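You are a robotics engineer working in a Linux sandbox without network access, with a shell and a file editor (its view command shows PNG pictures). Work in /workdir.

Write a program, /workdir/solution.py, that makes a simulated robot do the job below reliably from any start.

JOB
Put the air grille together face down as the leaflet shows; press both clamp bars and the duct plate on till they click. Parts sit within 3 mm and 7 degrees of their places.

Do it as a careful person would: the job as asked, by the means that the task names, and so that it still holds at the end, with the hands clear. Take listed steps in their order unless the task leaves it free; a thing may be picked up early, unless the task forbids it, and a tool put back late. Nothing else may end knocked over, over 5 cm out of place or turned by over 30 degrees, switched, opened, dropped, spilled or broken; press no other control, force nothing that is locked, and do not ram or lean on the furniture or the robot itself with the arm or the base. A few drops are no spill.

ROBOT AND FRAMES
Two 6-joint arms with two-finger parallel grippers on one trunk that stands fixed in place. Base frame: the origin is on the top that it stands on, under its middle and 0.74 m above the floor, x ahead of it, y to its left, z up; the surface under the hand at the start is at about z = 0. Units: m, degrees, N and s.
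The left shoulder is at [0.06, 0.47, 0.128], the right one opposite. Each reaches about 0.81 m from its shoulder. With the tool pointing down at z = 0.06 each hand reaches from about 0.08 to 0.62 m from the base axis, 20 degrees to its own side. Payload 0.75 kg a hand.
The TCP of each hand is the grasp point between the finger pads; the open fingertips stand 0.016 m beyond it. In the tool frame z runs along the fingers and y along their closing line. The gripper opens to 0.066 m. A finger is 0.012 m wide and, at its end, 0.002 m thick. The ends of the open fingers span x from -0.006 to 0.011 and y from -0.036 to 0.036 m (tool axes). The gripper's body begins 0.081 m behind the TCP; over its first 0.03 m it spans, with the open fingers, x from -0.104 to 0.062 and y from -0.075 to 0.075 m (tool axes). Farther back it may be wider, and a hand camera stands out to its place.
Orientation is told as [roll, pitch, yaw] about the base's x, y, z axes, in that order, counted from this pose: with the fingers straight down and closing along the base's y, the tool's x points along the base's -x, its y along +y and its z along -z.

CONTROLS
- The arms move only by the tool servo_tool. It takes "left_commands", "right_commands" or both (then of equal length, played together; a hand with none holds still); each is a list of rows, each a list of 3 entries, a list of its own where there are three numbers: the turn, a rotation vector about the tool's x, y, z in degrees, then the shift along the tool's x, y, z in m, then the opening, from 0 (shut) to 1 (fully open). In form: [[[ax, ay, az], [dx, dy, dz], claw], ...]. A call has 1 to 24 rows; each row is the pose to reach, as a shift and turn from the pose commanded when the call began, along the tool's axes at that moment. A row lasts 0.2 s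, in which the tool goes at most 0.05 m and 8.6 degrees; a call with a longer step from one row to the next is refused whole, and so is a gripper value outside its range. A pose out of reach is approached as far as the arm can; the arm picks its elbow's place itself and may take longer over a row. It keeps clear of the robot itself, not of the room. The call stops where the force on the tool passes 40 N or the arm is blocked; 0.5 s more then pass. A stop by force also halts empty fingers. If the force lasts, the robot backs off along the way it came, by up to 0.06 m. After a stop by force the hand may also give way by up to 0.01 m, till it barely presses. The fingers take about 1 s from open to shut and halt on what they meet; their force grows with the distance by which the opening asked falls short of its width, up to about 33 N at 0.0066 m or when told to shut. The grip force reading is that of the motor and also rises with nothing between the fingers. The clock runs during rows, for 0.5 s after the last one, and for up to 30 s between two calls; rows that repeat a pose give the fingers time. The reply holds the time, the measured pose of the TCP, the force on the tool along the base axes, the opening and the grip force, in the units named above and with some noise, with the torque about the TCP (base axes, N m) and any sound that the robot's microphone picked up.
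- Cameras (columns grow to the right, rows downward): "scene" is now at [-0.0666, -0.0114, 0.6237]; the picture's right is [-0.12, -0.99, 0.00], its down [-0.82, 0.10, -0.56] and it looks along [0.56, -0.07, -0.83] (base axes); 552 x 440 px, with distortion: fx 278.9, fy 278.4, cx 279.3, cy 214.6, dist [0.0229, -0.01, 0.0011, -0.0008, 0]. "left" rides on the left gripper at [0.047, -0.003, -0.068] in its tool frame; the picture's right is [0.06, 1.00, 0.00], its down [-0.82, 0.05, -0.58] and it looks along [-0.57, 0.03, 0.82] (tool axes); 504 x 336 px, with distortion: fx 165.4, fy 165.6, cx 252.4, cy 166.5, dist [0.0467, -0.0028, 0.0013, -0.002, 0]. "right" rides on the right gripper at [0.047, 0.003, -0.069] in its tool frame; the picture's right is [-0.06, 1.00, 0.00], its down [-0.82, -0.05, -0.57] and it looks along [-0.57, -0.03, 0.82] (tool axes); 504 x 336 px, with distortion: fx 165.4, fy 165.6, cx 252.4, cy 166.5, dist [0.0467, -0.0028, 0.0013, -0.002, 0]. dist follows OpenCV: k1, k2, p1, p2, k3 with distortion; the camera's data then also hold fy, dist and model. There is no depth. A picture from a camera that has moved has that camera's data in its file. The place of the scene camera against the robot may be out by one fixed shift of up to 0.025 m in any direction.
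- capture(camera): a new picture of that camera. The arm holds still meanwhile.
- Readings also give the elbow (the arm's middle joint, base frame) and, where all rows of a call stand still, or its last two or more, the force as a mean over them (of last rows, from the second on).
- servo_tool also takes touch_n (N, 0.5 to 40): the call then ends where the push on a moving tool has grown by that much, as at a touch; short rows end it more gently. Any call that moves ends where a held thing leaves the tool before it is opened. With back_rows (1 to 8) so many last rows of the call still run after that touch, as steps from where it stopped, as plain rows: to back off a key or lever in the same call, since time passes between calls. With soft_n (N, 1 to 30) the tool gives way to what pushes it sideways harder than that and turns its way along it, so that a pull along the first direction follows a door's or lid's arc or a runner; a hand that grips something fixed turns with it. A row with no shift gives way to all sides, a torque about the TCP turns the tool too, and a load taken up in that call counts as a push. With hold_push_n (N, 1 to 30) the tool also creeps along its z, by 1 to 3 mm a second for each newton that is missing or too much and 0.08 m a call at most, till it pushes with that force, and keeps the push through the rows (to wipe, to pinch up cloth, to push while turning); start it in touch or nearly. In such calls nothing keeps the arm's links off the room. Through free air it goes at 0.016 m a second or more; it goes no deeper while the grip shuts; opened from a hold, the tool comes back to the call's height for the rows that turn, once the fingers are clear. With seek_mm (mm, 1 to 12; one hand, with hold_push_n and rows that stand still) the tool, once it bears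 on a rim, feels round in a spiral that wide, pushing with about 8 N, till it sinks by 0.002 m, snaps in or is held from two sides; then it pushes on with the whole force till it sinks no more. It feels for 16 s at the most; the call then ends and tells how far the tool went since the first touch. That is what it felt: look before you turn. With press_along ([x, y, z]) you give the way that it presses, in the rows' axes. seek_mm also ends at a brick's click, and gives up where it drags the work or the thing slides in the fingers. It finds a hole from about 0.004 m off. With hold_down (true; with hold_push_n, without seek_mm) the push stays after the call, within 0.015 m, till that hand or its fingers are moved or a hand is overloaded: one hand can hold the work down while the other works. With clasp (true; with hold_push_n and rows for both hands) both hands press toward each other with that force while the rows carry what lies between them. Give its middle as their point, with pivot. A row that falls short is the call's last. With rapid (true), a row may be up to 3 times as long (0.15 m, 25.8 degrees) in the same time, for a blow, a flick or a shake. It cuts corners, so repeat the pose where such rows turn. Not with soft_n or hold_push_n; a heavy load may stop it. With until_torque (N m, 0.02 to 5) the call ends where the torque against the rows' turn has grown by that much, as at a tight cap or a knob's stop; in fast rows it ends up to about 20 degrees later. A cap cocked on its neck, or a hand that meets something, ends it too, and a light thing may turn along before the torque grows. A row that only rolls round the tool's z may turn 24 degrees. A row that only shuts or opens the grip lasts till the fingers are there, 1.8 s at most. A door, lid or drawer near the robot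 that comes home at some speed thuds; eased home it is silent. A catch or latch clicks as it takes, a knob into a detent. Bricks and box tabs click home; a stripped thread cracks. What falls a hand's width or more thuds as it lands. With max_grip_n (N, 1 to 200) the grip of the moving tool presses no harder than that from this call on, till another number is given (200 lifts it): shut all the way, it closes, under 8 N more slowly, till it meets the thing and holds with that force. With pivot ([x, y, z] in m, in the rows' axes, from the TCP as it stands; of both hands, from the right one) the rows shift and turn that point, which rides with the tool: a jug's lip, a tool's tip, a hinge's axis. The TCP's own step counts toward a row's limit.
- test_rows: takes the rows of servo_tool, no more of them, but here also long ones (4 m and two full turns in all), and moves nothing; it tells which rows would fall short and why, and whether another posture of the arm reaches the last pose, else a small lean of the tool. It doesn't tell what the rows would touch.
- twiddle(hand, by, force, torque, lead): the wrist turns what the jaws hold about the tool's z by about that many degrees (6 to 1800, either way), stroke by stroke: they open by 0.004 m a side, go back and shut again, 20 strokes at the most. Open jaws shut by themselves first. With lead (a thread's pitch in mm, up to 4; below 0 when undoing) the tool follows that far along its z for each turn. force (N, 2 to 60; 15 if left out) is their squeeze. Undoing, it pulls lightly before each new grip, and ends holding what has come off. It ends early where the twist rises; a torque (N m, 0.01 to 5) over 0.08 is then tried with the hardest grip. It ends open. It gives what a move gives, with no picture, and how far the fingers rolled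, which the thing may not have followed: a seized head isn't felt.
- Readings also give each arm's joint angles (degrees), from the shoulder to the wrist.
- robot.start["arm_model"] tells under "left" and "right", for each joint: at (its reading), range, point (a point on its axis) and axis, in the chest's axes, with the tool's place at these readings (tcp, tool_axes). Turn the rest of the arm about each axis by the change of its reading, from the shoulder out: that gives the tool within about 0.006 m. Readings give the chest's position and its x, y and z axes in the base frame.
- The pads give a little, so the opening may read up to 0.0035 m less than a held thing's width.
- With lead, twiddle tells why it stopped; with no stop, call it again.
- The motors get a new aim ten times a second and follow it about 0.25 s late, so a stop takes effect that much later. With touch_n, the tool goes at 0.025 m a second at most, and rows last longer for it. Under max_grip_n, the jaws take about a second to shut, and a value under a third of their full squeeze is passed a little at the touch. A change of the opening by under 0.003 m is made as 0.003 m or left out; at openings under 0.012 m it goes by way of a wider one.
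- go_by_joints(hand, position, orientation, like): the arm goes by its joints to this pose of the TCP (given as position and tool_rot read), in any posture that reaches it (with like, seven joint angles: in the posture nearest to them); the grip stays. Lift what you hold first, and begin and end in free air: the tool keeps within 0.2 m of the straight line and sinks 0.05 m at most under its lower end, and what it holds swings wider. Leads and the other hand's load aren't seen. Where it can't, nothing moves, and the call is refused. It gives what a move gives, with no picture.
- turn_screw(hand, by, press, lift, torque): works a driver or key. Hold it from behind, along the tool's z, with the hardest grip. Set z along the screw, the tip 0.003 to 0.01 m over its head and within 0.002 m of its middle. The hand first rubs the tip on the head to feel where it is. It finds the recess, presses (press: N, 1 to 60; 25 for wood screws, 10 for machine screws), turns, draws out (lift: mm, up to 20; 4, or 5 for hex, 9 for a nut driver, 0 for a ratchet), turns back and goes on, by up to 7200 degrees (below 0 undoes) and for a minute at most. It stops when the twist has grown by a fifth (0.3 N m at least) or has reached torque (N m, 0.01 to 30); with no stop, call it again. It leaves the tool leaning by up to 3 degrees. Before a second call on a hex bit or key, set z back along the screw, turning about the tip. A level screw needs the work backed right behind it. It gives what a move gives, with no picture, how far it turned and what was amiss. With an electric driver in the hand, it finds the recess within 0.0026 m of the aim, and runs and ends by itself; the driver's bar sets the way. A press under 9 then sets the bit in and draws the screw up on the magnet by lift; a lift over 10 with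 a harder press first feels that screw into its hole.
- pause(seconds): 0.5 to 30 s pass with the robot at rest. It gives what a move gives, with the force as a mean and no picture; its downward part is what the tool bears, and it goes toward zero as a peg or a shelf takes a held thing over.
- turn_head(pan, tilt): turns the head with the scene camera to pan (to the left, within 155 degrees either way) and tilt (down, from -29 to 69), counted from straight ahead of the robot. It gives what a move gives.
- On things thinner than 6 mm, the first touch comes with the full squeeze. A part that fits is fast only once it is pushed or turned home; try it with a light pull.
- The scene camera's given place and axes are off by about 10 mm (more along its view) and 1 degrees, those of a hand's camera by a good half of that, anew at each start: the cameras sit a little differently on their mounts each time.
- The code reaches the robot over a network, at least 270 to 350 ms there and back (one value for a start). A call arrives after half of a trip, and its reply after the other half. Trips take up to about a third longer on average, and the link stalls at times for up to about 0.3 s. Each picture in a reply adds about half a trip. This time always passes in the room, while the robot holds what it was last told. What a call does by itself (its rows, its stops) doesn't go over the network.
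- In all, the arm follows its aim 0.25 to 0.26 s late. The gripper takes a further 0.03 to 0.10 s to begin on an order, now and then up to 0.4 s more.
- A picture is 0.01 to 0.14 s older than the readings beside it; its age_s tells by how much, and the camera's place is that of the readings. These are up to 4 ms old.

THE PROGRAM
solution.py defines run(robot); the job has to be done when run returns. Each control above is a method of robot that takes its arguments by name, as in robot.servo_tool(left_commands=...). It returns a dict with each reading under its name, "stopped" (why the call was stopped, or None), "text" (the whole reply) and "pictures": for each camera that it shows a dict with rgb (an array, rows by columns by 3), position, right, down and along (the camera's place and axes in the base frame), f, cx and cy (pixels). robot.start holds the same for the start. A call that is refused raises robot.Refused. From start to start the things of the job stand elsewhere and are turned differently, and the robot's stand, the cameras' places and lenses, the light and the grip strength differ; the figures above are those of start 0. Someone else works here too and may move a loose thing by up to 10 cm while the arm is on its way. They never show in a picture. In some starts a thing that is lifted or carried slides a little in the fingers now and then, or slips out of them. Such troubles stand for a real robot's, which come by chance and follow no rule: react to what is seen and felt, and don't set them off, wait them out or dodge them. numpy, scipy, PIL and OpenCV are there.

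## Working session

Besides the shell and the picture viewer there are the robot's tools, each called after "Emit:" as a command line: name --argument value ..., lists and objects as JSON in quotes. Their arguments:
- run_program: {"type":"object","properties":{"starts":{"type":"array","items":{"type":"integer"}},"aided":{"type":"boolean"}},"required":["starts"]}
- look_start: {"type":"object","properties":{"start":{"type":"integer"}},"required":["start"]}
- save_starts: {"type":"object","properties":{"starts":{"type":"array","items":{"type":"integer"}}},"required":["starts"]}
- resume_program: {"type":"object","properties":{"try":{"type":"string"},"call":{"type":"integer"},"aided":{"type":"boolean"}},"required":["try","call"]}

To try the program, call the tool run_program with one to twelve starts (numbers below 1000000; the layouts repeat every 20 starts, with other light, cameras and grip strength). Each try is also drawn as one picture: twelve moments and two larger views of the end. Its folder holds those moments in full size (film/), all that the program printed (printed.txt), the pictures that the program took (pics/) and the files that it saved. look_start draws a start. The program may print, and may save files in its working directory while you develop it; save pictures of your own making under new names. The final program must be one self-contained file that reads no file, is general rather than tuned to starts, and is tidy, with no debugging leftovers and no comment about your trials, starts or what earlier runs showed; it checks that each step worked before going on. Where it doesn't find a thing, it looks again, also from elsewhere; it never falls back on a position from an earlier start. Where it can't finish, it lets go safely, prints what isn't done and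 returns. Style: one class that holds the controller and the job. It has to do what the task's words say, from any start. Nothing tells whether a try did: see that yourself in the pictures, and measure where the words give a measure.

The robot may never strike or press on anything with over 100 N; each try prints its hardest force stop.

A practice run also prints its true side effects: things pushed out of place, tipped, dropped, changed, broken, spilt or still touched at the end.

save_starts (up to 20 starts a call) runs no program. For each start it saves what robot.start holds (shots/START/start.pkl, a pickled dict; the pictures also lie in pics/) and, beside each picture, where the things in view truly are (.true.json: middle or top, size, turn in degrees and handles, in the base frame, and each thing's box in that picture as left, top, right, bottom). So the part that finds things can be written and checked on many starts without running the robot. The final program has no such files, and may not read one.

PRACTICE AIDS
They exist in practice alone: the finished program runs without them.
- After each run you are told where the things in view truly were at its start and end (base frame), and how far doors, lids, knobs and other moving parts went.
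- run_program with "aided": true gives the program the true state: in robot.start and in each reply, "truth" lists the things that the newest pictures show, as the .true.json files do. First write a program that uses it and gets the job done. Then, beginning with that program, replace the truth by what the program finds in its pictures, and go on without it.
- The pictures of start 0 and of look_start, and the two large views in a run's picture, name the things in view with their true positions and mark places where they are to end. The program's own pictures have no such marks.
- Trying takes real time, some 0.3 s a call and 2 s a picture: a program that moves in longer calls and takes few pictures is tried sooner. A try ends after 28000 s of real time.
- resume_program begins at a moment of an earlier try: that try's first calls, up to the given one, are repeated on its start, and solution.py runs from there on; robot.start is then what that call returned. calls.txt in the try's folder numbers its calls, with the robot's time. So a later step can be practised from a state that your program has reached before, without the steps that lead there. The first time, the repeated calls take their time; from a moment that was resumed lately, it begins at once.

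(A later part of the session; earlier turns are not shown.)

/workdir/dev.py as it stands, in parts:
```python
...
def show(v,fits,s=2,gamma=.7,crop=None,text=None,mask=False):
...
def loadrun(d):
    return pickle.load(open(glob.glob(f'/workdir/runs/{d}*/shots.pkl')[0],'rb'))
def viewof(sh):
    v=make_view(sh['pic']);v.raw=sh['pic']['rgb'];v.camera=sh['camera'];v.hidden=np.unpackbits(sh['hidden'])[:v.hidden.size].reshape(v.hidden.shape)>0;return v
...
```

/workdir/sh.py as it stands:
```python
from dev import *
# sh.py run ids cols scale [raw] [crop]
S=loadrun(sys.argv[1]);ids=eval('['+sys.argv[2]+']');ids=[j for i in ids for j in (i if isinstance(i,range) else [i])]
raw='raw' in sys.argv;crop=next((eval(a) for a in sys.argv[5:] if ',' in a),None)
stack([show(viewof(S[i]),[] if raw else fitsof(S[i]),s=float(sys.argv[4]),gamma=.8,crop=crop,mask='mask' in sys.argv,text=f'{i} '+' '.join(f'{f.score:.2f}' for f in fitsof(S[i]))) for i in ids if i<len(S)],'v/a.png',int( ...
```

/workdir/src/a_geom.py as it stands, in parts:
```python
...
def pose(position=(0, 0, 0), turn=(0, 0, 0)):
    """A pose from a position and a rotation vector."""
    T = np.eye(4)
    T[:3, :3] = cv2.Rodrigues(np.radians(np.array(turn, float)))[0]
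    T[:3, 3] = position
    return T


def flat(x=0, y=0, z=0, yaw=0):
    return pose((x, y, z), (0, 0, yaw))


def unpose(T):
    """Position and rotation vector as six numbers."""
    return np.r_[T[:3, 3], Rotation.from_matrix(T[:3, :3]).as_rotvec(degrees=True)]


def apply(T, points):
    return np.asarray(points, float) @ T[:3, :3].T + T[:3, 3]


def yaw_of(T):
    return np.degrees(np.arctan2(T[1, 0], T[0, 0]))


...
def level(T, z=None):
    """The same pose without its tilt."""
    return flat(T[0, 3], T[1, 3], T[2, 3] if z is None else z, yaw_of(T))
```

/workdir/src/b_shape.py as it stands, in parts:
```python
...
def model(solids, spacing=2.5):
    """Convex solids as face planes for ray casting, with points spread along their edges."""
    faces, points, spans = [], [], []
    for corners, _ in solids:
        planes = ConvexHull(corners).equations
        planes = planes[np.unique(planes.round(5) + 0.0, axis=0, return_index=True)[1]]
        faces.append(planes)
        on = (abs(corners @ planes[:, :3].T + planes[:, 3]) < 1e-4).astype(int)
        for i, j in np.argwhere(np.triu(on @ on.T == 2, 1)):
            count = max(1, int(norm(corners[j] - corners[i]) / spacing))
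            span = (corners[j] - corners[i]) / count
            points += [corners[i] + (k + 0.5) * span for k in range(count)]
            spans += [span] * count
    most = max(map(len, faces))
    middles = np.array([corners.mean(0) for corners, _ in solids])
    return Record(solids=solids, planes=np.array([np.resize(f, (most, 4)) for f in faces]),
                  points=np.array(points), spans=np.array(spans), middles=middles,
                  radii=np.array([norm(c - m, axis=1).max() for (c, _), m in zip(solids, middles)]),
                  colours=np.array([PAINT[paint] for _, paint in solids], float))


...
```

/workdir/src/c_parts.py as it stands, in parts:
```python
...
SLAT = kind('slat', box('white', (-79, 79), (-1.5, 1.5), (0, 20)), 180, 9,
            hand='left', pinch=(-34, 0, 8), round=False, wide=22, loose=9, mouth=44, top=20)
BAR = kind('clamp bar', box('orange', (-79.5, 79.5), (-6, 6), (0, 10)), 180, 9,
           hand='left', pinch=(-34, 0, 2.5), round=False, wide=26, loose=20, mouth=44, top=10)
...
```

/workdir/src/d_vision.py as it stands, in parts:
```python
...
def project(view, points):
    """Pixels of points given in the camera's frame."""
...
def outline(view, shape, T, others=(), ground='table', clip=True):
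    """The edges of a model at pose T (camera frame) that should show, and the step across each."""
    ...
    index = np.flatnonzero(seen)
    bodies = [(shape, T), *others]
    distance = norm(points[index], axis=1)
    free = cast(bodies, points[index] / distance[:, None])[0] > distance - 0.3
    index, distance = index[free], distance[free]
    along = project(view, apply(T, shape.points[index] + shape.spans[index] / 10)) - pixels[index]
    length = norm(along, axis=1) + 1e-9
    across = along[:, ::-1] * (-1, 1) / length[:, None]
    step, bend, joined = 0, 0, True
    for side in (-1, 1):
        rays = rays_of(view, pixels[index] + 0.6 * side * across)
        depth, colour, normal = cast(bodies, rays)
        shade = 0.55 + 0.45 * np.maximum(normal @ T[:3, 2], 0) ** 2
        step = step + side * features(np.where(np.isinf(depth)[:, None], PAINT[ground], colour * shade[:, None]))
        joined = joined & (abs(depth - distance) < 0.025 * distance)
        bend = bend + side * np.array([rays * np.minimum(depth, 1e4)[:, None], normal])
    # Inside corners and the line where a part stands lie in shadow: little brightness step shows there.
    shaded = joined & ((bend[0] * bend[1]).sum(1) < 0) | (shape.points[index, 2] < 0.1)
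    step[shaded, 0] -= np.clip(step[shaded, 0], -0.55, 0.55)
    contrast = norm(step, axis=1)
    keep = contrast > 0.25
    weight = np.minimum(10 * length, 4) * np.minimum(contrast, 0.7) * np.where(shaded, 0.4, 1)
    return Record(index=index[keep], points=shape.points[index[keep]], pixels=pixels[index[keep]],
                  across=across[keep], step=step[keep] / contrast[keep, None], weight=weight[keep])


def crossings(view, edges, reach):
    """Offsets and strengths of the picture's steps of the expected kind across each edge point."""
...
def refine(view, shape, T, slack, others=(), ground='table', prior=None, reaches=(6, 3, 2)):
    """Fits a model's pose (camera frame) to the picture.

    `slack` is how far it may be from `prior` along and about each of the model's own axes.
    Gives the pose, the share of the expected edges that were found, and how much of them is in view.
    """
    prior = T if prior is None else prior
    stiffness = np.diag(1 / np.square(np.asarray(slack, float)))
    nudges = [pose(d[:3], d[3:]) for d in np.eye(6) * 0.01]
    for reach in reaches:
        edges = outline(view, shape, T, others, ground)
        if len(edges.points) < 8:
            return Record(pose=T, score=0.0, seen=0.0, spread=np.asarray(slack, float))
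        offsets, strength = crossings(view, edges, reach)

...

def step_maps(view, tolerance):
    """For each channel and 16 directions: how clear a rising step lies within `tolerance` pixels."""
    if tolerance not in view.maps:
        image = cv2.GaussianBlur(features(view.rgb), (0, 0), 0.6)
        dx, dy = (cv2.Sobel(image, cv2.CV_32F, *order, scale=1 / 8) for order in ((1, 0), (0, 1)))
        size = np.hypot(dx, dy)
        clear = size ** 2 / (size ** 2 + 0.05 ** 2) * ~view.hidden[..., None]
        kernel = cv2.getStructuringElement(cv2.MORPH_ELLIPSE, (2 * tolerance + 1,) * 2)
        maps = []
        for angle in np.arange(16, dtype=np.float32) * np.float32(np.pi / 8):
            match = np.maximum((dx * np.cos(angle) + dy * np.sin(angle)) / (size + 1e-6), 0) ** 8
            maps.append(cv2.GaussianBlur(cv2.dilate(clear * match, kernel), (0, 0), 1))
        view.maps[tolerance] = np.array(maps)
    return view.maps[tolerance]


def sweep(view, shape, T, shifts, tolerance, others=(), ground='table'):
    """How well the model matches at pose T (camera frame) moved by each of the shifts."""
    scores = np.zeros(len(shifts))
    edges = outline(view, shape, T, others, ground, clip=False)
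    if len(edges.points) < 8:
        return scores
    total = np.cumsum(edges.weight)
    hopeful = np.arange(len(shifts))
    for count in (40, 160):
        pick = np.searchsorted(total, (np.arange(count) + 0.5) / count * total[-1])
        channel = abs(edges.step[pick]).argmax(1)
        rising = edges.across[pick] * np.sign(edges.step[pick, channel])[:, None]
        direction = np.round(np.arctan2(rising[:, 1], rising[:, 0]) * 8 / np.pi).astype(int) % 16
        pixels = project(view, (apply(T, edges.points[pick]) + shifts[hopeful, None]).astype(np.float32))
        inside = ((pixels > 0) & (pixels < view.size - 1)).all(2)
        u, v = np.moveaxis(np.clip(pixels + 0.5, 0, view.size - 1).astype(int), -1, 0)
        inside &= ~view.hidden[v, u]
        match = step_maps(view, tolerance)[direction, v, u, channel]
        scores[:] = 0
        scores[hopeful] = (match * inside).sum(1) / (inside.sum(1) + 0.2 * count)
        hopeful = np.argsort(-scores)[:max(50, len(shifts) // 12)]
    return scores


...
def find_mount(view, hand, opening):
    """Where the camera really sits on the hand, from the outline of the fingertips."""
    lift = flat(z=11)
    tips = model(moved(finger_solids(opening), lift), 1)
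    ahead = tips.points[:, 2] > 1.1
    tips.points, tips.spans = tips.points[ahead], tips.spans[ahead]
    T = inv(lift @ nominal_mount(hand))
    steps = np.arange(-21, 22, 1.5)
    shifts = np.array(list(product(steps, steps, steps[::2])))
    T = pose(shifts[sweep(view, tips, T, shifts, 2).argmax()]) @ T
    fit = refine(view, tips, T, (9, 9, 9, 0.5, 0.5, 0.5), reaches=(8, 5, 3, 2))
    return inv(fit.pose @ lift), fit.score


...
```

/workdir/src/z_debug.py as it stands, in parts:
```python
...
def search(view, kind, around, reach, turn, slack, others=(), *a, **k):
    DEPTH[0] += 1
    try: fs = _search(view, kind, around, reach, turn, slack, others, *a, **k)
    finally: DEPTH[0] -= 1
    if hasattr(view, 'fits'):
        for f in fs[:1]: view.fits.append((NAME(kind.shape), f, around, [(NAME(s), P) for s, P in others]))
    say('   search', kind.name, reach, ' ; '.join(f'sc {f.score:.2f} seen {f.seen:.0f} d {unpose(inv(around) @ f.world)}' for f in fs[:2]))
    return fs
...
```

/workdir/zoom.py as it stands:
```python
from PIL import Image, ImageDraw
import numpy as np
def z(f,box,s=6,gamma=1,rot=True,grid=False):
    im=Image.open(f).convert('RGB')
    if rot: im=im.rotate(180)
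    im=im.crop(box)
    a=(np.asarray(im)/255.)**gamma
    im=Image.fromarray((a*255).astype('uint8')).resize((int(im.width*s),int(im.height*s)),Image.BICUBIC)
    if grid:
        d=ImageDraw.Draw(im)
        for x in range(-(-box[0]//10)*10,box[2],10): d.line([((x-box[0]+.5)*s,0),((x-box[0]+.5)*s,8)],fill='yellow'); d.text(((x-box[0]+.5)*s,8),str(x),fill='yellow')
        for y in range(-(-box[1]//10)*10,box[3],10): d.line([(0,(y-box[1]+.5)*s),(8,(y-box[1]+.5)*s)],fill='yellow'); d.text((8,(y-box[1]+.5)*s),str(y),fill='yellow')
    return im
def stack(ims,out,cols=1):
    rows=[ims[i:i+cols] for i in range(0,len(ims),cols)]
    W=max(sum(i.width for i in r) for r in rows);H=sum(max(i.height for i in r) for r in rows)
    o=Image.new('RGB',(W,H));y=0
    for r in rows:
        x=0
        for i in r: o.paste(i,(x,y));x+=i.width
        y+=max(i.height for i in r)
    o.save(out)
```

```bash
cd /workdir && head -150 runs/010_start2/dev.txt | cut -c1-210
```

```text
  look 0 scene #3 t=4.8 real=3
   search frame 400 sc 0.74 seen 734 d [-46.3  29.4  -5.6   1.4  -0.3 -79.2] ; sc 0.53 seen 760 d [-65.7  25.7  -6.2   1.8  -1.2 -79.2]
   search row of slats 400 sc 0.67 seen 595 d [-83.9 289.7   6.   -1.1   1.1  91.1] ; sc 0.64 seen 605 d [-112.9  288.4    7.6   -1.     1.2   91.1]
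   search clamp bar 400 sc 0.82 seen 76 d [ 71.7 302.4   1.    0.2  -0.1 -88.1] ; sc 0.82 seen 100 d [-186.7 -214.8    1.5    0.4    0.1   89.7]
   search filter cassette 400 sc 0.85 seen 458 d [ -89.2 -234.5  -19.8    1.1   -0.5   -0. ] ; sc 0.50 seen 509 d [-168.8 -231.4  -12.8    2.2   -0.9    0. ]
   search duct plate 400 sc 0.68 seen 240 d [ 103.6 -231.5   -9.8    1.7   -0.9    0.3] ; sc 0.53 seen 268 d [-105.  -213.7   -5.9   -2.2    3.6   -1.4]
   search draught shutter 400 sc 0.75 seen 129 d [125.6 303.8   5.9   1.7  -0.6 -80. ] ; sc 0.71 seen 129 d [123.6 302.6   8.4  -0.1  -1.4  60.1]
  look 1 right #5 t=36.4 real=36
   search filter cassette 55 sc 0.79 seen 949 d [-28.2  -8.7  -5.    2.4   3.3  -0.6] ; sc 0.48 seen 740 d [ 47.6  -9.7 -10.1   3.    3.2  -0.5]
  look 2 right #7 t=43.0 real=39
   search filter cassette 30 sc 0.81 seen 943 d [-2.5 -0.7 -1.3 -1.  -0.3 -0.1]
  look 3 right #10 t=51.2 real=41
   search frame 30 sc 0.70 seen 1542 d [24.6 -9.5  2.8  0.1  0.3 -0.2] ; sc 0.50 seen 1443 d [ 24.6 -29.4   2.6   0.1   0.3  -0.2]
  look 4 right #12 t=57.5 real=44
   search frame 30 sc 0.70 seen 1560 d [ 0.4  0.1  0.5 -0.1 -0.6  0.1] ; sc 0.47 seen 1496 d [  0.6 -20.4   1.   -1.8  -0.6   0.4]
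offsets right [ 0.   0.5 -0.6 -3.3  0.8 -0.6] mount [-0.6  1.2  9.6 -0.4 -0.1  0.7]
  look 5 left #15 t=69.2 real=49
   search frame 55 sc 0.70 seen 1626 d [-14.5  -9.5  -4.6  -0.9   1.7   1. ] ; sc 0.48 seen 1507 d [-13.9 -29.9  -5.1  -0.3   1.5   1.1]
  look 6 left #17 t=75.3 real=52
   search frame 30 sc 0.63 seen 1504 d [-1.2 -0.1 -0.9 -0.   0.1  0.1] ; sc 0.39 seen 1620 d [-1.1 20.4 -1.1  0.8 -0.2  0.1]
  look 7 left #19 t=82.2 real=55
   search row of slats 30 sc 0.71 seen 1155 d [-17.1   8.9   4.2  -0.8   0.5   2.1] ; sc 0.59 seen 1108 d [-15.7 -18.7   3.6   1.    0.3   2. ]
  look 8 left #22 t=90.2 real=58
   search row of slats 30 sc 0.68 seen 1332 d [ 2.7 -0.6 -1.3 -0.4  0.3  0.1] ; sc 0.61 seen 1113 d [  1.9 -29.6  -1.8  -1.5   0.2   0.1]
offsets left [-0.  -0.4  0.1 -0.3 -1.5 -0.9] mount [11.1  1.5  2.3 -0.2  0.2  0. ]
PLAN slat [  0. -60.   5.] lean 0 at [172.2 270.9   9.    0.    0.   93.2]
  look 9 left #24 t=96.5 real=61
   search slat 12 sc 0.75 seen 261 d [-0.2  0.5  2.3 -0.6 -0.5 -0. ] ; sc 0.66 seen 285 d [11.4  0.3  5.9 -0.5  0.1  0. ]
  look 10 left #26 t=99.3 real=62
   search slat 6 sc 0.71 seen 288 d [ 0.3 -1.   0.7 -0.2 -0.1  0.1]
  grip 0 -> 1.8 #28 33.3
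  look 11 left #32 t=112.6 real=69
   held sc 0.57 seen 67 d [ 0.7 -0.2 -1.1 -0.1  1.5 -0. ] spread [0.5 0.4 1.8 0.4 1.9 0.3]
   search frame 12 sc 0.64 seen 1393 d [-2.3  1.3 -0.9  0.3  0.4 -0.1] ; sc 0.36 seen 1383 d [ -2.1 -15.1  -1.8  -0.3   0.   -0.1]
   MEASURE [ 1.4 -0.7 59.2  0.1  1.5 -0.2] truth [ 1.5 -0.  57. ] yaw 0 tilt 0 F [-1.7, 4.6, -1.8]
  look 12 left #38 t=122.3 real=74
   held sc 0.61 seen 67 d [-0.8 -0.1 -0.8 -0.1  1.   0.3] spread [0.6 0.4 1.8 0.4 2.3 0.4]
   search frame 12 sc 0.60 seen 1406 d [ 0.2  0.   1.1  0.1 -0.3  0.1] ; sc 0.34 seen 1427 d [ 0.3  9.  -0.2 -0.4 -0.7  0.1]
   MEASURE [-2.8  0.4 42.9 -0.1  1.1  0.3] truth [-1.4  0.6 42. ] yaw 0 tilt 1 F [1.6, -3.7, 1.2]
  look 13 left #40 t=125.0 real=76
   held sc 0.59 seen 72 d [ 1.3 -0.  -0.4 -0.2  0.8  0.1] spread [0.5 0.3 1.8 0.4 2.1 0.3]
   search frame 12 sc 0.61 seen 1365 d [-0.1  0.1 -0.4 -0.   0.1 -0. ] ; sc 0.33 seen 1391 d [ 0.   8.8 -1.5 -1.  -0.2  0. ]
   MEASURE [ 1.4 -0.4 41.9 -0.2  0.6 -0.1] truth [ 1.5 -0.  41. ] yaw -1 tilt 2 F [0.0, 2.0, -1.3]
  look 14 left #43 t=129.3 real=79
   held sc 0.60 seen 75 d [ 1.3 -0.  -0.3 -0.1  0.4  0.1] spread [0.5 0.3 1.8 0.4 2.1 0.3]
   search frame 12 sc 0.60 seen 1389 d [ 0.1  0.   0.2 -0.1 -0.2  0.1] ; sc 0.33 seen 1427 d [ 0.3  9.4 -0.9  0.2 -0.8  0. ]
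   MEASURE [ 0.9 -0.3 41.6 -0.2  0.2  0.4] truth [-0.4  0.4 41. ] yaw 0 tilt 3 F [-0.1, -2.4, -1.3]
  look 15 left #45 t=132.2 real=81
   held sc 0.57 seen 77 d [ 0.1  0.1 -0.2 -0.1  0.5 -0.2] spread [0.5 0.3 1.8 0.4 2.1 0.3]
   search frame 12 sc 0.59 seen 1413 d [ 1.8 -0.4 -0.3  0.   0.   0.3]
   MEASURE [ 1.4 -1.1 37.  -0.2  0.5 -0.5] truth [-1.6 -0.4 38. ] yaw -1 tilt 1 F [-0.3, 1.4, 0.5]
  look 16 left #47 t=135.1 real=83
   held sc 0.64 seen 78 d [ 0.1  0.3 -0.3 -0.   2.6 -0.5] spread [1.8 0.3 1.8 0.4 2.4 0.4]
   search frame 12 sc 0.67 seen 1196 d [ 1.9 -0.3  0.2 -0.2 -0.1  0.6] ; sc 0.42 seen 1223 d [  2.  -15.5  -0.   -0.4  -0.1   0.6]
   MEASURE [ 2.9  0.2 12.6 -0.2  2.3 -1.1] truth [-0.4  0.6 20. ] yaw -1 tilt 8 F [1.3, -3.8, -0.7]
  look 17 left #51 t=141.7 real=89
   held sc 0.66 seen 87 d [ 0.2  0.2 -0.3 -0.   1.4  0. ] spread [0.7 0.3 1.7 0.4 2.3 0.3]
   search frame 12 sc 0.63 seen 1074 d [ 1.6  0.1 -0.  -0.   0.   0.7] ; sc 0.39 seen 1040 d [ 1.4  8.1 -0.1  0.3  0.1  0.7]
   MEASURE [ 4.1  0.4 -2.1 -0.   1.1 -0.7] truth [ 0.4 -0.3  6. ] yaw -1 tilt 6 F [-0.6, 3.3, -1.5]
  grip 9 -> 9.7 #52 0.1
PLAN slat [  0. -40.   5.] lean 0 at [200.2 272.5   9.    0.    0.   93.2]
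  look 18 left #56 t=155.4 real=94
   search slat 12 sc 0.75 seen 260 d [ 0.   0.1  2.7 -0.8 -0.6  0. ] ; sc 0.66 seen 284 d [12.  -0.   4.9 -0.7 -0.2  0.1]
  look 19 left #58 t=158.3 real=95
   search slat 6 sc 0.71 seen 290 d [-0.1 -0.7  2.6  0.1  0.3  0.1] ; sc 0.18 seen 298 d [13.5  3.5 -0.7 -0.2 -0.1  3.4]
  grip 0 -> 1.8 #64 33.2
  look 20 left #68 t=178.5 real=103
   held sc 0.56 seen 64 d [-1.1 -0.3 -1.6 -0.   2.8  0.1] spread [0.7 0.4 1.8 0.4 2.3 0.4]
   search frame 12 sc 0.62 seen 1477 d [ 0.7 -0.5  0.1  0.1  0.2 -0.1] ; sc 0.38 seen 1464 d [ 0.8 13.5 -1.   0.4  0.  -0. ]
   MEASURE [ 2.9 -1.2 57.6  0.2  2.3  0. ] truth [ 5.6 -1.2 54. ] yaw -1 tilt 0 F [-0.8, 2.4, -1.7]
  look 21 left #72 t=184.4 real=107
   held sc 0.61 seen 68 d [ 1.  -0.1 -0.8 -0.1  1.3  0.3] spread [0.6 0.4 1.8 0.4 2.3 0.4]
   search frame 12 sc 0.63 seen 1444 d [ 0.1  0.  -0.3 -0.  -0.   0. ] ; sc 0.36 seen 1477 d [  0.2 -14.8  -1.1  -0.3  -0.2   0.2]
   MEASURE [ 1.8 -0.5 41.  -0.1  1.   0.3] truth [ 2.6 -0.5 38. ] yaw -1 tilt 3 F [-0.9, 2.5, -1.5]
  look 22 left #75 t=188.8 real=109
   held sc 0.59 seen 73 d [ 1.1 -0.1 -0.7 -0.1  0.8  0.2] spread [0.5 0.3 1.8 0.4 2.2 0.3]
   search frame 12 sc 0.61 seen 1446 d [-0.6 -0.2  0.2  0.   0.1 -0.1] ; sc 0.34 seen 1436 d [-0.7 13.8 -0.5 -0.1 -0.1  0. ]
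   MEASURE [ 0.9 -0.9 41.8 -0.1  0.5  0.1] truth [ 0.5 -1.  40. ] yaw -1 tilt 4 F [-1.3, 2.5, -2.5]
  look 23 left #81 t=198.4 real=115
   held sc 0.60 seen 73 d [-0.3 -0.  -0.5 -0.1  0.5  0.1] spread [0.5 0.3 1.8 0.4 2.3 0.4]
   search frame 12 sc 0.61 seen 1473 d [ 0.7  0.2  0.   0.  -0.1  0. ] ; sc 0.34 seen 1456 d [  0.7 -14.5  -0.7  -0.2  -0.2   0.1]
   MEASURE [ 0.9 -1.2 40.6 -0.  -0.   0.2] truth [ 0.5 -1.  39. ] yaw -1 tilt 5 F [0.0, 1.0, -1.8]
  look 24 left #87 t=208.0 real=121
   held sc 0.59 seen 77 d [ 0.9 -0.1 -0.3 -0.1  0.3  0.1] spread [0.5 0.3 1.8 0.4 2.2 0.3]
   search frame 12 sc 0.61 seen 1499 d [ 0.7  0.2  0.1  0.1 -0.2  0.1] ; sc 0.32 seen 1424 d [  0.6 -15.5  -0.5  -0.3  -0.3   0.2]
   MEASURE [ 0.3 -0.8 43.1  0.1  0.2 -0.1] truth [-0.5 -0.7 42. ] yaw -1 tilt 5 F [0.4, -1.8, -0.2]
  look 25 left #89 t=210.9 real=123
   held sc 0.61 seen 77 d [ 0.9 -0.  -0.2 -0.1  0.5  0. ] spread [0.5 0.3 1.8 0.4 2.3 0.4]
   search frame 12 sc 0.57 seen 1417 d [-0.1 -0.2  0.2 -0.1  0.3  0.2] ; sc 0.31 seen 1363 d [  0.1 -14.6  -1.6  -0.5  -0.6   0.3]
   MEASURE [ 1.2 -1.4 35.8 -0.3  0.7 -0.1] truth [-0.8 -1.7 35. ] yaw -1 tilt 5 F [1.9, -2.5, -0.1]
  look 26 left #93 t=217.4 real=128
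   held sc 0.71 seen 77 d [-1.2  0.  -0.2 -0.1  0.5 -0. ] spread [1.4 0.3 1.8 0.4 2.4 0.4]
   search frame 12 sc 0.63 seen 1254 d [ 1.9  0.1 -0.1  0.  -0.   0.3] ; sc 0.36 seen 1313 d [  1.9 -13.8  -0.1  -0.1   0.1   0.3]
   MEASURE [ 1.1 -0.5 13.9 -0.   0.3 -0.3] truth [-1.2  0.5 13. ] yaw -1 tilt 6 F [1.9, -5.0, 1.4]
  look 27 left #100 t=229.3 real=136
   held sc 0.77 seen 72 d [-2.4  0.1 -0.3 -0.1  0.6  0.1] spread [0.6 0.3 1.8 0.4 2.4 0.4]
   search frame 12 sc 0.60 seen 1196 d [ 1.4  0.  -0.1 -0.2 -0.3  0.2] ; sc 0.39 seen 1132 d [ 1.3 13.1 -0.2 -0.3 -0.   0.2]
   MEASURE [-0.9 -0.1  1.4 -0.2  0.3 -0.1] truth [-1.2  0.5  3. ] yaw 0 tilt 4 F [-2.4, 7.0, -1.5]
  grip 9 -> 9.7 #101 0.0
PLAN clamp bar [-50.   0.  25.] lean 25 at [ 163.3 -214.8    9.     0.     0.    89.7]
  look 28 left #104 t=239.2 real=140
   search clamp bar 30 sc 0.49 seen 184 d [-28.3  -4.5  -0.4   0.1   1.1   0.8] ; sc 0.46 seen 207 d [-13.7  -4.3  -1.2   0.1   1.    0.7]
  look 29 left #109 t=247.5 real=144
   search clamp bar 6 sc 0.56 seen 276 d [ 5.9 -0.8 -9.1  0.5  1.2 -0.1]
  grip 0 -> 0.0 #120 25.6
  look 30 left #124 t=280.2 real=158
   held sc 0.09 seen 162 d [ 0.3 -0.4  0.3  0.1 -1.1 -0.7] spread [0.8 0.4 1.8 0.5 1.5 0.3]
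   search frame 12 sc 0.56 seen 846 d [-2.3 -0.8 -1.7 -0.3  0.6 -0.1] ; sc 0.42 seen 958 d [-2.4 15.1 -1.8 -0.2  0.4 -0. ]
   MEASURE [ 0.8  0.6 38.8  0.3 -1.  -0.6] truth [-145.1 -205.5  -16. ] yaw 80 tilt 0 F [0.4, -2.9, -0.7]
  look 31 left #128 t=286.5 real=161
   held sc 0.04 seen 134 d [ 1.9 -0.1  0.2  0.  -0.8 -0.4] spread [0.7 0.4 1.7 0.5 1.5 0.3]
   search frame 12 sc 0.67 seen 584 d [ 1.  -0.2  0.3  0.  -0.4  0.1] ; sc 0.42 seen 787 d [ 1.1 14.1  0.3  0.2 -0.3 -0.1]
   MEASURE [ 2.4 -0.4 21.8 -0.4 -1.  -0.2] truth [-145.1 -205.5  -16. ] yaw 80 tilt 0 F [0.2, -1.0, -0.2]
  look 32 left #130 t=289.2 real=162
   held sc 0.06 seen 134 d [-1.6  0.2 -0.  -0.  -0.2  0.1] spread [0.9 0.4 1.7 0.5 1.5 0.4]
   search frame 12 sc 0.63 seen 646 d [-0.5 -0.  -0.4 -0.   0.1 -0.1] ; sc 0.42 seen 791 d [-0.7 14.2 -0.4  0.1 -0.   0.1]
   MEASURE [-1.   1.1 22.6  0.2 -0.4  0.1] truth [-145.1 -205.5  -16. ] yaw 80 tilt 0 F [1.5, -4.8, -1.1]
  look 33 left #132 t=291.9 real=164
   held sc 0.05 seen 167 d [-1.   0.1 -0.2 -0.   0.5  0.3] spread [0.9 0.4 1.7 0.5 1.5 0.4]
   search frame 12 sc 0.52 seen 815 d [-0.4 -0.   0.2 -0.1  0.1 -0. ]
   MEASURE [-1.3  0.7 22.5  0.1  0.2  0.3] truth [-145.1 -205.5  -16. ] yaw 80 tilt 0 F [0.8, -3.5, -0.5]
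  look 34 left #134 t=294.6 real=166
   held sc 0.04 seen 142 d [-0.2 -0.1  0.1  0.  -0.5 -0.4] spread [0.7 0.4 1.7 0.5 1.3 0.3]
   search frame 12 sc 0.66 seen 597 d [ 0.2  0.   0.1  0.  -0.1  0.1] ; sc 0.43 seen 799 d [ 0.2 13.8  0.   0.  -0.1  0. ]
   MEASURE [ 0.4  0.3 23.  -0.2 -0.9 -0.8] truth [-145.1 -205.5  -16. ] yaw 80 tilt 0 F [0.6, -2.3, 0.0]
  look 35 left #136 t=297.5 real=167
   held sc 0.07 seen 135 d [ 2.  -0.2 -0.   0.  -0.4 -0.4] spread [0.7 0.4 1.7 0.5 1.5 0.3]
   search frame 12 sc 0.65 seen 597 d [ 0.1  1.  -0.3 -0.1  0.2 -0.1] ; sc 0.44 seen 741 d [-0.1 12.7 -0.5 -0.2 -0.1 -0.1]
   MEASURE [ 3.7  0.5 16.5  0.3 -0.5 -0.1] truth [-145.1 -205.5  -16. ] yaw 80 tilt 0 F [1.3, -3.6, -0.3]
  look 36 left #138 t=300.8 real=169
   held sc 0.06 seen 139 d [ 0.1 -0.1  0.3  0.  -1.   0. ] spread [1.  0.4 1.7 0.5 1.6 0.4]
   search frame 12 sc 0.63 seen 567 d [-0.1 -0.2  0.2 -0.3 -0.2  0.2] ; sc 0.44 seen 615 d [-0.1 10.5 -0.1  0.1 -0.3 -0.2]
   MEASURE [ 0.8 -0.  -1.  -0.1 -0.9 -0.3] truth [-145.1 -205.5  -16. ] yaw 80 tilt 0 F [-0.1, -0.3, -0.7]
  pressed [  7.4  -5.  -29.6] [0.7, 1.5, 17.4]
  look 37 left #140 t=305.1 real=172
   held sc 0.03 seen 136 d [-0.   0.1 -0.1 -0.   0.1  0.1] spread [1.1 0.3 1.7 0.5 1.7 0.3]
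   search frame 12 sc 0.41 seen 325 d [-1.8  1.5  0.2  0.4  0.1  0.3] ; sc 0.30 seen 359 d [-4.1 15.3  1.4  1.1 -0.4  1.6]
   MEASURE [ -4.8   9.9 -30.2   2.1  -0.1  -0.6] truth [-145.4 -206.5  -16. ] yaw 80 tilt 0 F [0.7, 1.5, 17.4]
  grip 20 -> 19.1 #141 0.1
PLAN clamp bar [50.  0. 25.] lean 0 at [421.7 302.4   9.    0.    0.  -88.1]
  look 38 left #147 t=323.8 real=179
   search clamp bar 30 sc 0.82 seen 248 d [ 16.1 -16.    5.9  -0.4   1.9   1.1]
  look 39 left #149 t=326.7 real=181
   search clamp bar 6 sc 0.78 seen 326 d [-9.2  0.5  4.8 -0.8  0.1  0.1] ; sc 0.76 seen 329 d [-0.1  0.3  2.3 -0.5  1.9 -0.1]
  grip 0 -> 0.0 #154 26.2
  look 40 left #158 t=348.1 real=188
   held sc 0.06 seen 115 d [-1.4  0.   0.1 -0.   0.2 -0.1] spread [0.3 0.4 1.8 0.5 1.8 0.4]
   search frame 12 sc 0.54 seen 778 d [-6.7 -3.7  1.1  0.2 -0.1 -0.7] ; sc 0.35 seen 1092 d [-6.5 13.3  0.4 -0.7  0.1 -0.7]
   MEASURE [ 2.8  0.5 40.   0.4  0.4  0.4] truth [148.  296.5 -16. ] yaw 80 tilt 0 F [-3.7, 9.5, -1.6]
  look 41 left #164 t=357.8 real=192
```

```bash
cd /workdir && python sh.py 010 "9,10,20,22,26,27,38,39" 2 1.8
```

```text
(no output)
```

View /workdir/v/a.png

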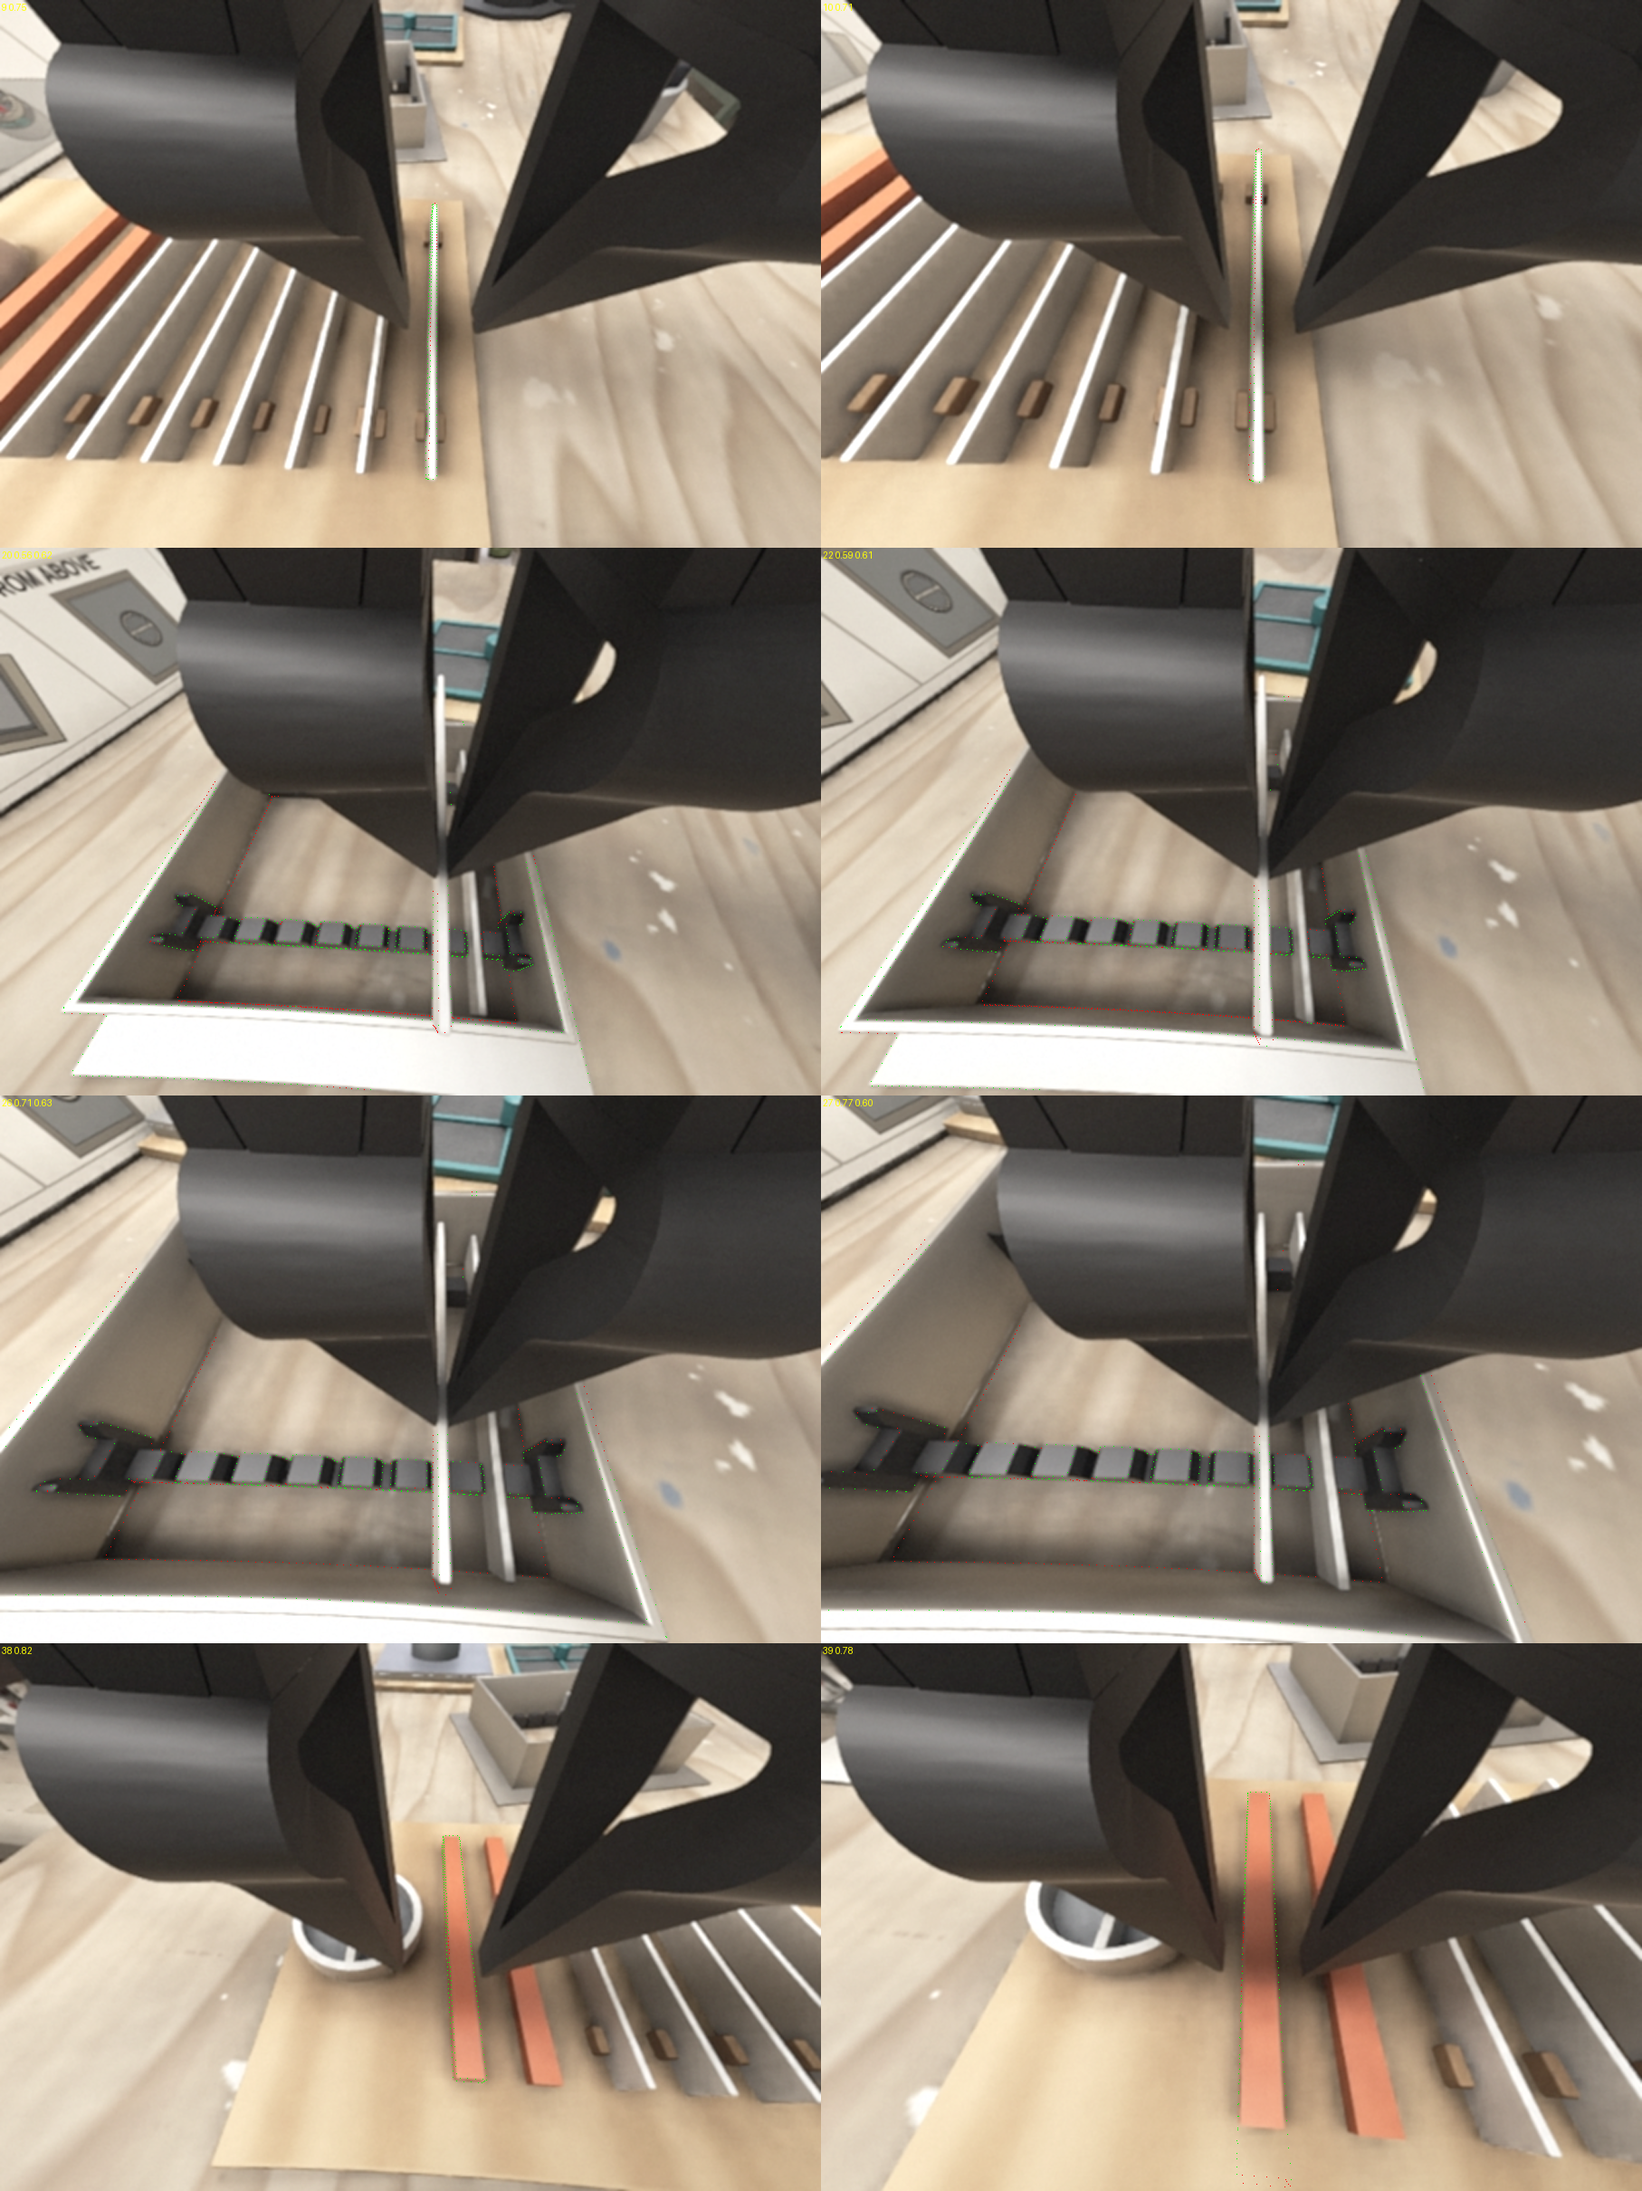

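```bash
cd /workdir && cat > t4.py <<'E'
from dev import *
from t3 import truths
S=loadrun('010')
for i,k in ((9,SLAT),(10,SLAT),(18,SLAT),(19,SLAT),(38,BAR),(39,BAR)):
    sh=S[i];v=viewof(sh);W=level(S[38 if i==39 else i]['fits'][0][1]['world'],9)
    if k is BAR: W=flat(406,284,9,yaw_of(W)) 
    f=search(v,k,W,12,3,(10,10,3,.1,.1,5))[0];e=f.edges
    e=outline(v,k.shape,f.pose,(),'board');off,st=crossings(v,e,3);j=(st*np.exp(-(off/2)**2)).argmax(1);o=off[np.arange(len(j)),j]
    side=apply(f.pose,e.points+[0,.1,0]);sg=np.sign(((project(v,side)-e.pixels)*e.across).sum(1))*np.sign(e.points[:,1])
    print(i,k.name,f'{f.score:.2f}',unpose(f.world))
    for y in(-1,1):
      for z in (0,k.top):
        m=(abs(e.points[:,1]-y*abs(e.points[:,1]).max())<.01)&(abs(e.points[:,2]-z)<.01)&(abs(e.points[:,0])<78)
        if m.sum()>4: print('   y',y,'z',z,m.sum(),[float(np.median((o*sg)[m][q]).round(2)) for q in np.array_split(np.arange(m.sum()),4)],'step',e.step[m].mean(0))
v=viewof(S[39]);print(v.raw[50,222:262:2].T)
E
python t4.py
```

```text
9 slat 0.75 [171.68 270.55  13.34  -0.01  -0.02  93.24]
   y -1 z 0 63 [0.47, 0.2, 0.39, 0.1] step [0.   0.52 0.85]
   y -1 z 20 63 [0.42, 0.49, 0.5, 0.46] step [-0.94  0.04  0.06]
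   y 1 z 20 63 [0.3, 0.61, 0.51, 0.3] step [ 0.37 -0.49 -0.79]
10 slat 0.69 [172.39 270.93  10.55  -0.01  -0.02  93.41]
   y -1 z 0 63 [0.14, 0.42, 0.75, 0.01] step [0.   0.52 0.85]
   y -1 z 20 63 [0.25, 0.6, 1.59, 0.13] step [-0.94  0.04  0.06]
   y 1 z 20 63 [0.21, 0.4, 0.36, 0.06] step [ 0.37 -0.49 -0.79]
18 slat 0.76 [200.05 272.23  14.92  -0.01  -0.02  93.3 ]
   y -1 z 0 63 [0.13, 0.4, 0.5, 0.13] step [0.   0.52 0.85]
   y -1 z 20 63 [0.27, 0.3, 0.83, 0.42] step [-0.93  0.04  0.07]
   y 1 z 20 63 [0.37, 0.46, 0.48, 0.42] step [ 0.37 -0.49 -0.79]
19 slat 0.68 [200.25 272.52  10.94  -0.01  -0.02  93.48]
   y -1 z 0 63 [0.31, 0.34, 0.73, -0.32] step [0.   0.52 0.85]
   y -1 z 20 63 [0.16, 0.83, 1.62, 0.23] step [-0.94  0.04  0.06]
   y 1 z 20 63 [0.37, 0.32, 0.36, 0.07] step [ 0.37 -0.49 -0.79]
38 clamp bar 0.73 [406.01 285.18  13.17   0.03   0.03 -86.72]
   y -1 z 10 61 [0.61, 0.25, 0.33, 0.14] step [ 0.21 -0.98 -0.05]
   y 1 z 0 61 [0.21, 0.29, 0.16, 0.04] step [-0.16  0.98 -0.1 ]
   y 1 z 10 61 [0.69, 0.82, 0.37, 0.02] step [0.91 0.28 0.26]
39 clamp bar 0.75 [406.83 285.24  18.82  -0.01  -0.01 -86.7 ]
   y -1 z 10 61 [-0.05, 0.28, 0.2, -0.46] step [ 0.21 -0.98 -0.05]
   y 1 z 0 61 [0.13, 0.5, -0.12, -0.17] step [-0.04  0.99  0.01]
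   y 1 z 10 61 [-0.15, -0.14, 0.39, 0.04] step [0.07 0.8  0.1 ]
[[238 239 241 239 241 239 240 239 240 241 240 239 197 169 171 177 195 206 214 213]
 [157 158 158 158 159 157 159 158 158 159 160 163 137 135 142 147 164 175 182 181]
 [121 120 122 121 123 120 122 123 123 125 125 127 105 106 112 115 128 136 143 141]]
```

```bash
cd /workdir && python - <<'E'
s=open('src/b_shape.py').read()
s=s.replace('''    most = max(map(len, faces))
''','''    # The few edges across a long thin part are all that tells where it ends, so they count for more.
    spans = np.array(spans)
    lengthwise = abs(spans[:, 0]) > abs(spans[:, 1:]).max(1)
    crosswise = abs(spans[:, 1]) > abs(spans[:, ::2]).max(1)
    emphasis = np.where(crosswise, np.clip(lengthwise.sum() / max(3 * crosswise.sum(), 1), 1, 16), 1)
    most = max(map(len, faces))
''').replace("points=np.array(points), spans=np.array(spans), middles=middles,","points=np.array(points), spans=spans, emphasis=emphasis, middles=middles,")
open('src/b_shape.py','w').write(s)
s=open('src/d_vision.py').read()
s=s.replace("    step, bend, joined = 0, 0, True\n","    step, bend, joined, facing = 0, 0, True, 0\n")
s=s.replace("        joined = joined & (abs(depth - distance) < 0.025 * distance)\n","""        near = abs(depth - distance) < 0.025 * distance
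        joined = joined & near
        facing = facing + side * ((depth < 1.2 * distance) * (1 + normal @ T[:3, 2]) + near)
""")
s=s.replace("""                  across=across[keep], step=step[keep] / contrast[keep, None], weight=weight[keep])""",
"""                  across=across[keep], step=step[keep] / contrast[keep, None], weight=weight[keep],
                  outward=-np.sign(facing[keep]), emphasis=(weight * shape.emphasis[index])[keep])""")
a=s.index("    prior = T if prior is None");b=s.index("def step_maps")
s=s[:a]+'''    prior, swell = T if prior is None else prior, 0
    # Glare and blur make a thin part look thicker by `swell` pixels, which must not pass for nearness.
    stiffness = np.diag(1 / np.square([*slack, 1 if shape.emphasis.max() > 1 else 0.01]))
    nudges = [pose(d[:3], d[3:]) for d in np.eye(6) * 0.01]
    for reach in reaches:
        edges = outline(view, shape, T, others, ground)
        if len(edges.points) < 8:
            return Record(pose=T, score=0.0, seen=0.0, spread=np.asarray(slack, float))
        offsets, strength = crossings(view, edges, reach)

        def shift(at):
            moves = project(view, apply(at, edges.points)) - edges.pixels
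            return (moves * edges.across).sum(1) + swell * edges.outward

        for blur in np.geomspace(reach / 2, max(reach / 6, 0.45), 6):
            now = shift(T)
            gaps = offsets - now[:, None]
            votes = strength * np.exp(-0.5 * (gaps / blur) ** 2)
            weights = edges.emphasis / (votes.sum(1) + 0.15) / (8 * blur ** 2)
            rates = np.transpose([(shift(T @ nudge) - now) / 0.01 for nudge in nudges] + [edges.outward])
            certainty = rates.T @ (rates * (weights * votes.sum(1))[:, None]) + stiffness
            pull = rates.T @ (weights * (votes * gaps).sum(1)) - stiffness @ [*unpose(inv(prior) @ T), swell]
            change = np.linalg.solve(certainty, pull)
            T, swell = T @ pose(change[:3], change[3:6]), swell + change[6]
    found = (strength * np.exp(-0.5 * ((offsets - shift(T)[:, None]) / 0.7) ** 2)).max(1)
    return Record(pose=T, score=np.average(found, weights=edges.emphasis), seen=edges.weight.sum(),
                  spread=np.sqrt(np.diag(inv(certainty)))[:6], edges=edges, found=found, swell=swell)


'''+s[b:]
s=s.replace("total = np.cumsum(edges.weight)","total = np.cumsum(edges.emphasis)")
s=s.replace("    tips.points, tips.spans = tips.points[ahead], tips.spans[ahead]\n","    tips.points, tips.spans, tips.emphasis = tips.points[ahead], tips.spans[ahead], np.ones(ahead.sum())\n")
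open('src/d_vision.py','w').write(s)
E
cat > t4.py <<'E'
from dev import *
from t3 import truths
S=loadrun('010');ims=[]
for i,k in ((9,SLAT),(10,SLAT),(18,SLAT),(19,SLAT),(38,BAR),(39,BAR)):
    sh=S[i];v=viewof(sh);W=level(S[38 if i==39 else i]['fits'][0][1]['world'],9)
    if k is BAR: W=flat(406,284,9,yaw_of(W)) 
    for p in(.4,3):
      f=search(v,k,W,12,3,(10,10,4,.4,p,5))[0]
      print(i,k.name,f'{f.score:.2f} swell {f.swell:.2f}',unpose(inv(W)@f.world),f.spread)
    ims.append(show(v,[f],s=3,crop=(200,20,310,270)))
stack(ims,'v/a.png',6)
E
python t4.py
```

```text
9 slat 0.92 swell 0.53 [-0.32  0.47 -0.9   0.18  0.02 -0.06] [0.16 0.14 0.69 0.34 0.39 0.1 ]
9 slat 0.92 swell 0.54 [-0.44  0.51 -1.42  0.18  0.4  -0.03] [0.54 0.21 2.47 0.34 1.8  0.15]
10 slat 0.80 swell 0.47 [-0.2   0.45 -0.46  0.08  0.07  0.05] [0.13 0.13 0.6  0.33 0.39 0.08]
10 slat 0.80 swell 0.51 [-0.53  0.56 -2.06  0.05  1.26  0.13] [0.35 0.18 2.01 0.33 1.49 0.12]
18 slat 0.92 swell 0.57 [-0.45  0.51 -0.88  0.13 -0.01 -0.  ] [0.16 0.14 0.69 0.34 0.39 0.1 ]
18 slat 0.92 swell 0.56 [-0.36  0.49 -0.51  0.13 -0.27 -0.02] [0.59 0.2  2.47 0.34 1.76 0.14]
19 slat 0.78 swell 0.53 [ 0.03  0.55 -0.01  0.18  0.06  0.02] [0.12 0.13 0.59 0.33 0.39 0.08]
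19 slat 0.79 swell 0.56 [-0.24  0.67 -1.65  0.15  1.33  0.12] [0.3  0.18 2.07 0.33 1.57 0.13]
38 clamp bar 0.87 swell 0.56 [-0.53 -0.54  1.25 -0.13  0.13  0.31] [0.23 0.2  0.79 0.38 0.36 0.13]
38 clamp bar 0.87 swell 0.50 [-0.77 -0.35  2.15 -0.13  0.62  0.22] [0.43 0.32 1.48 0.38 0.79 0.19]
39 clamp bar 0.80 swell 0.93 [-1.42  0.06  1.9   0.    0.21  0.33] [0.07 0.11 0.58 0.37 0.35 0.08]
39 clamp bar 0.81 swell 0.75 [-1.49  0.18  3.1   0.01  0.98  0.25] [0.1  0.15 1.05 0.37 0.67 0.1 ]
```

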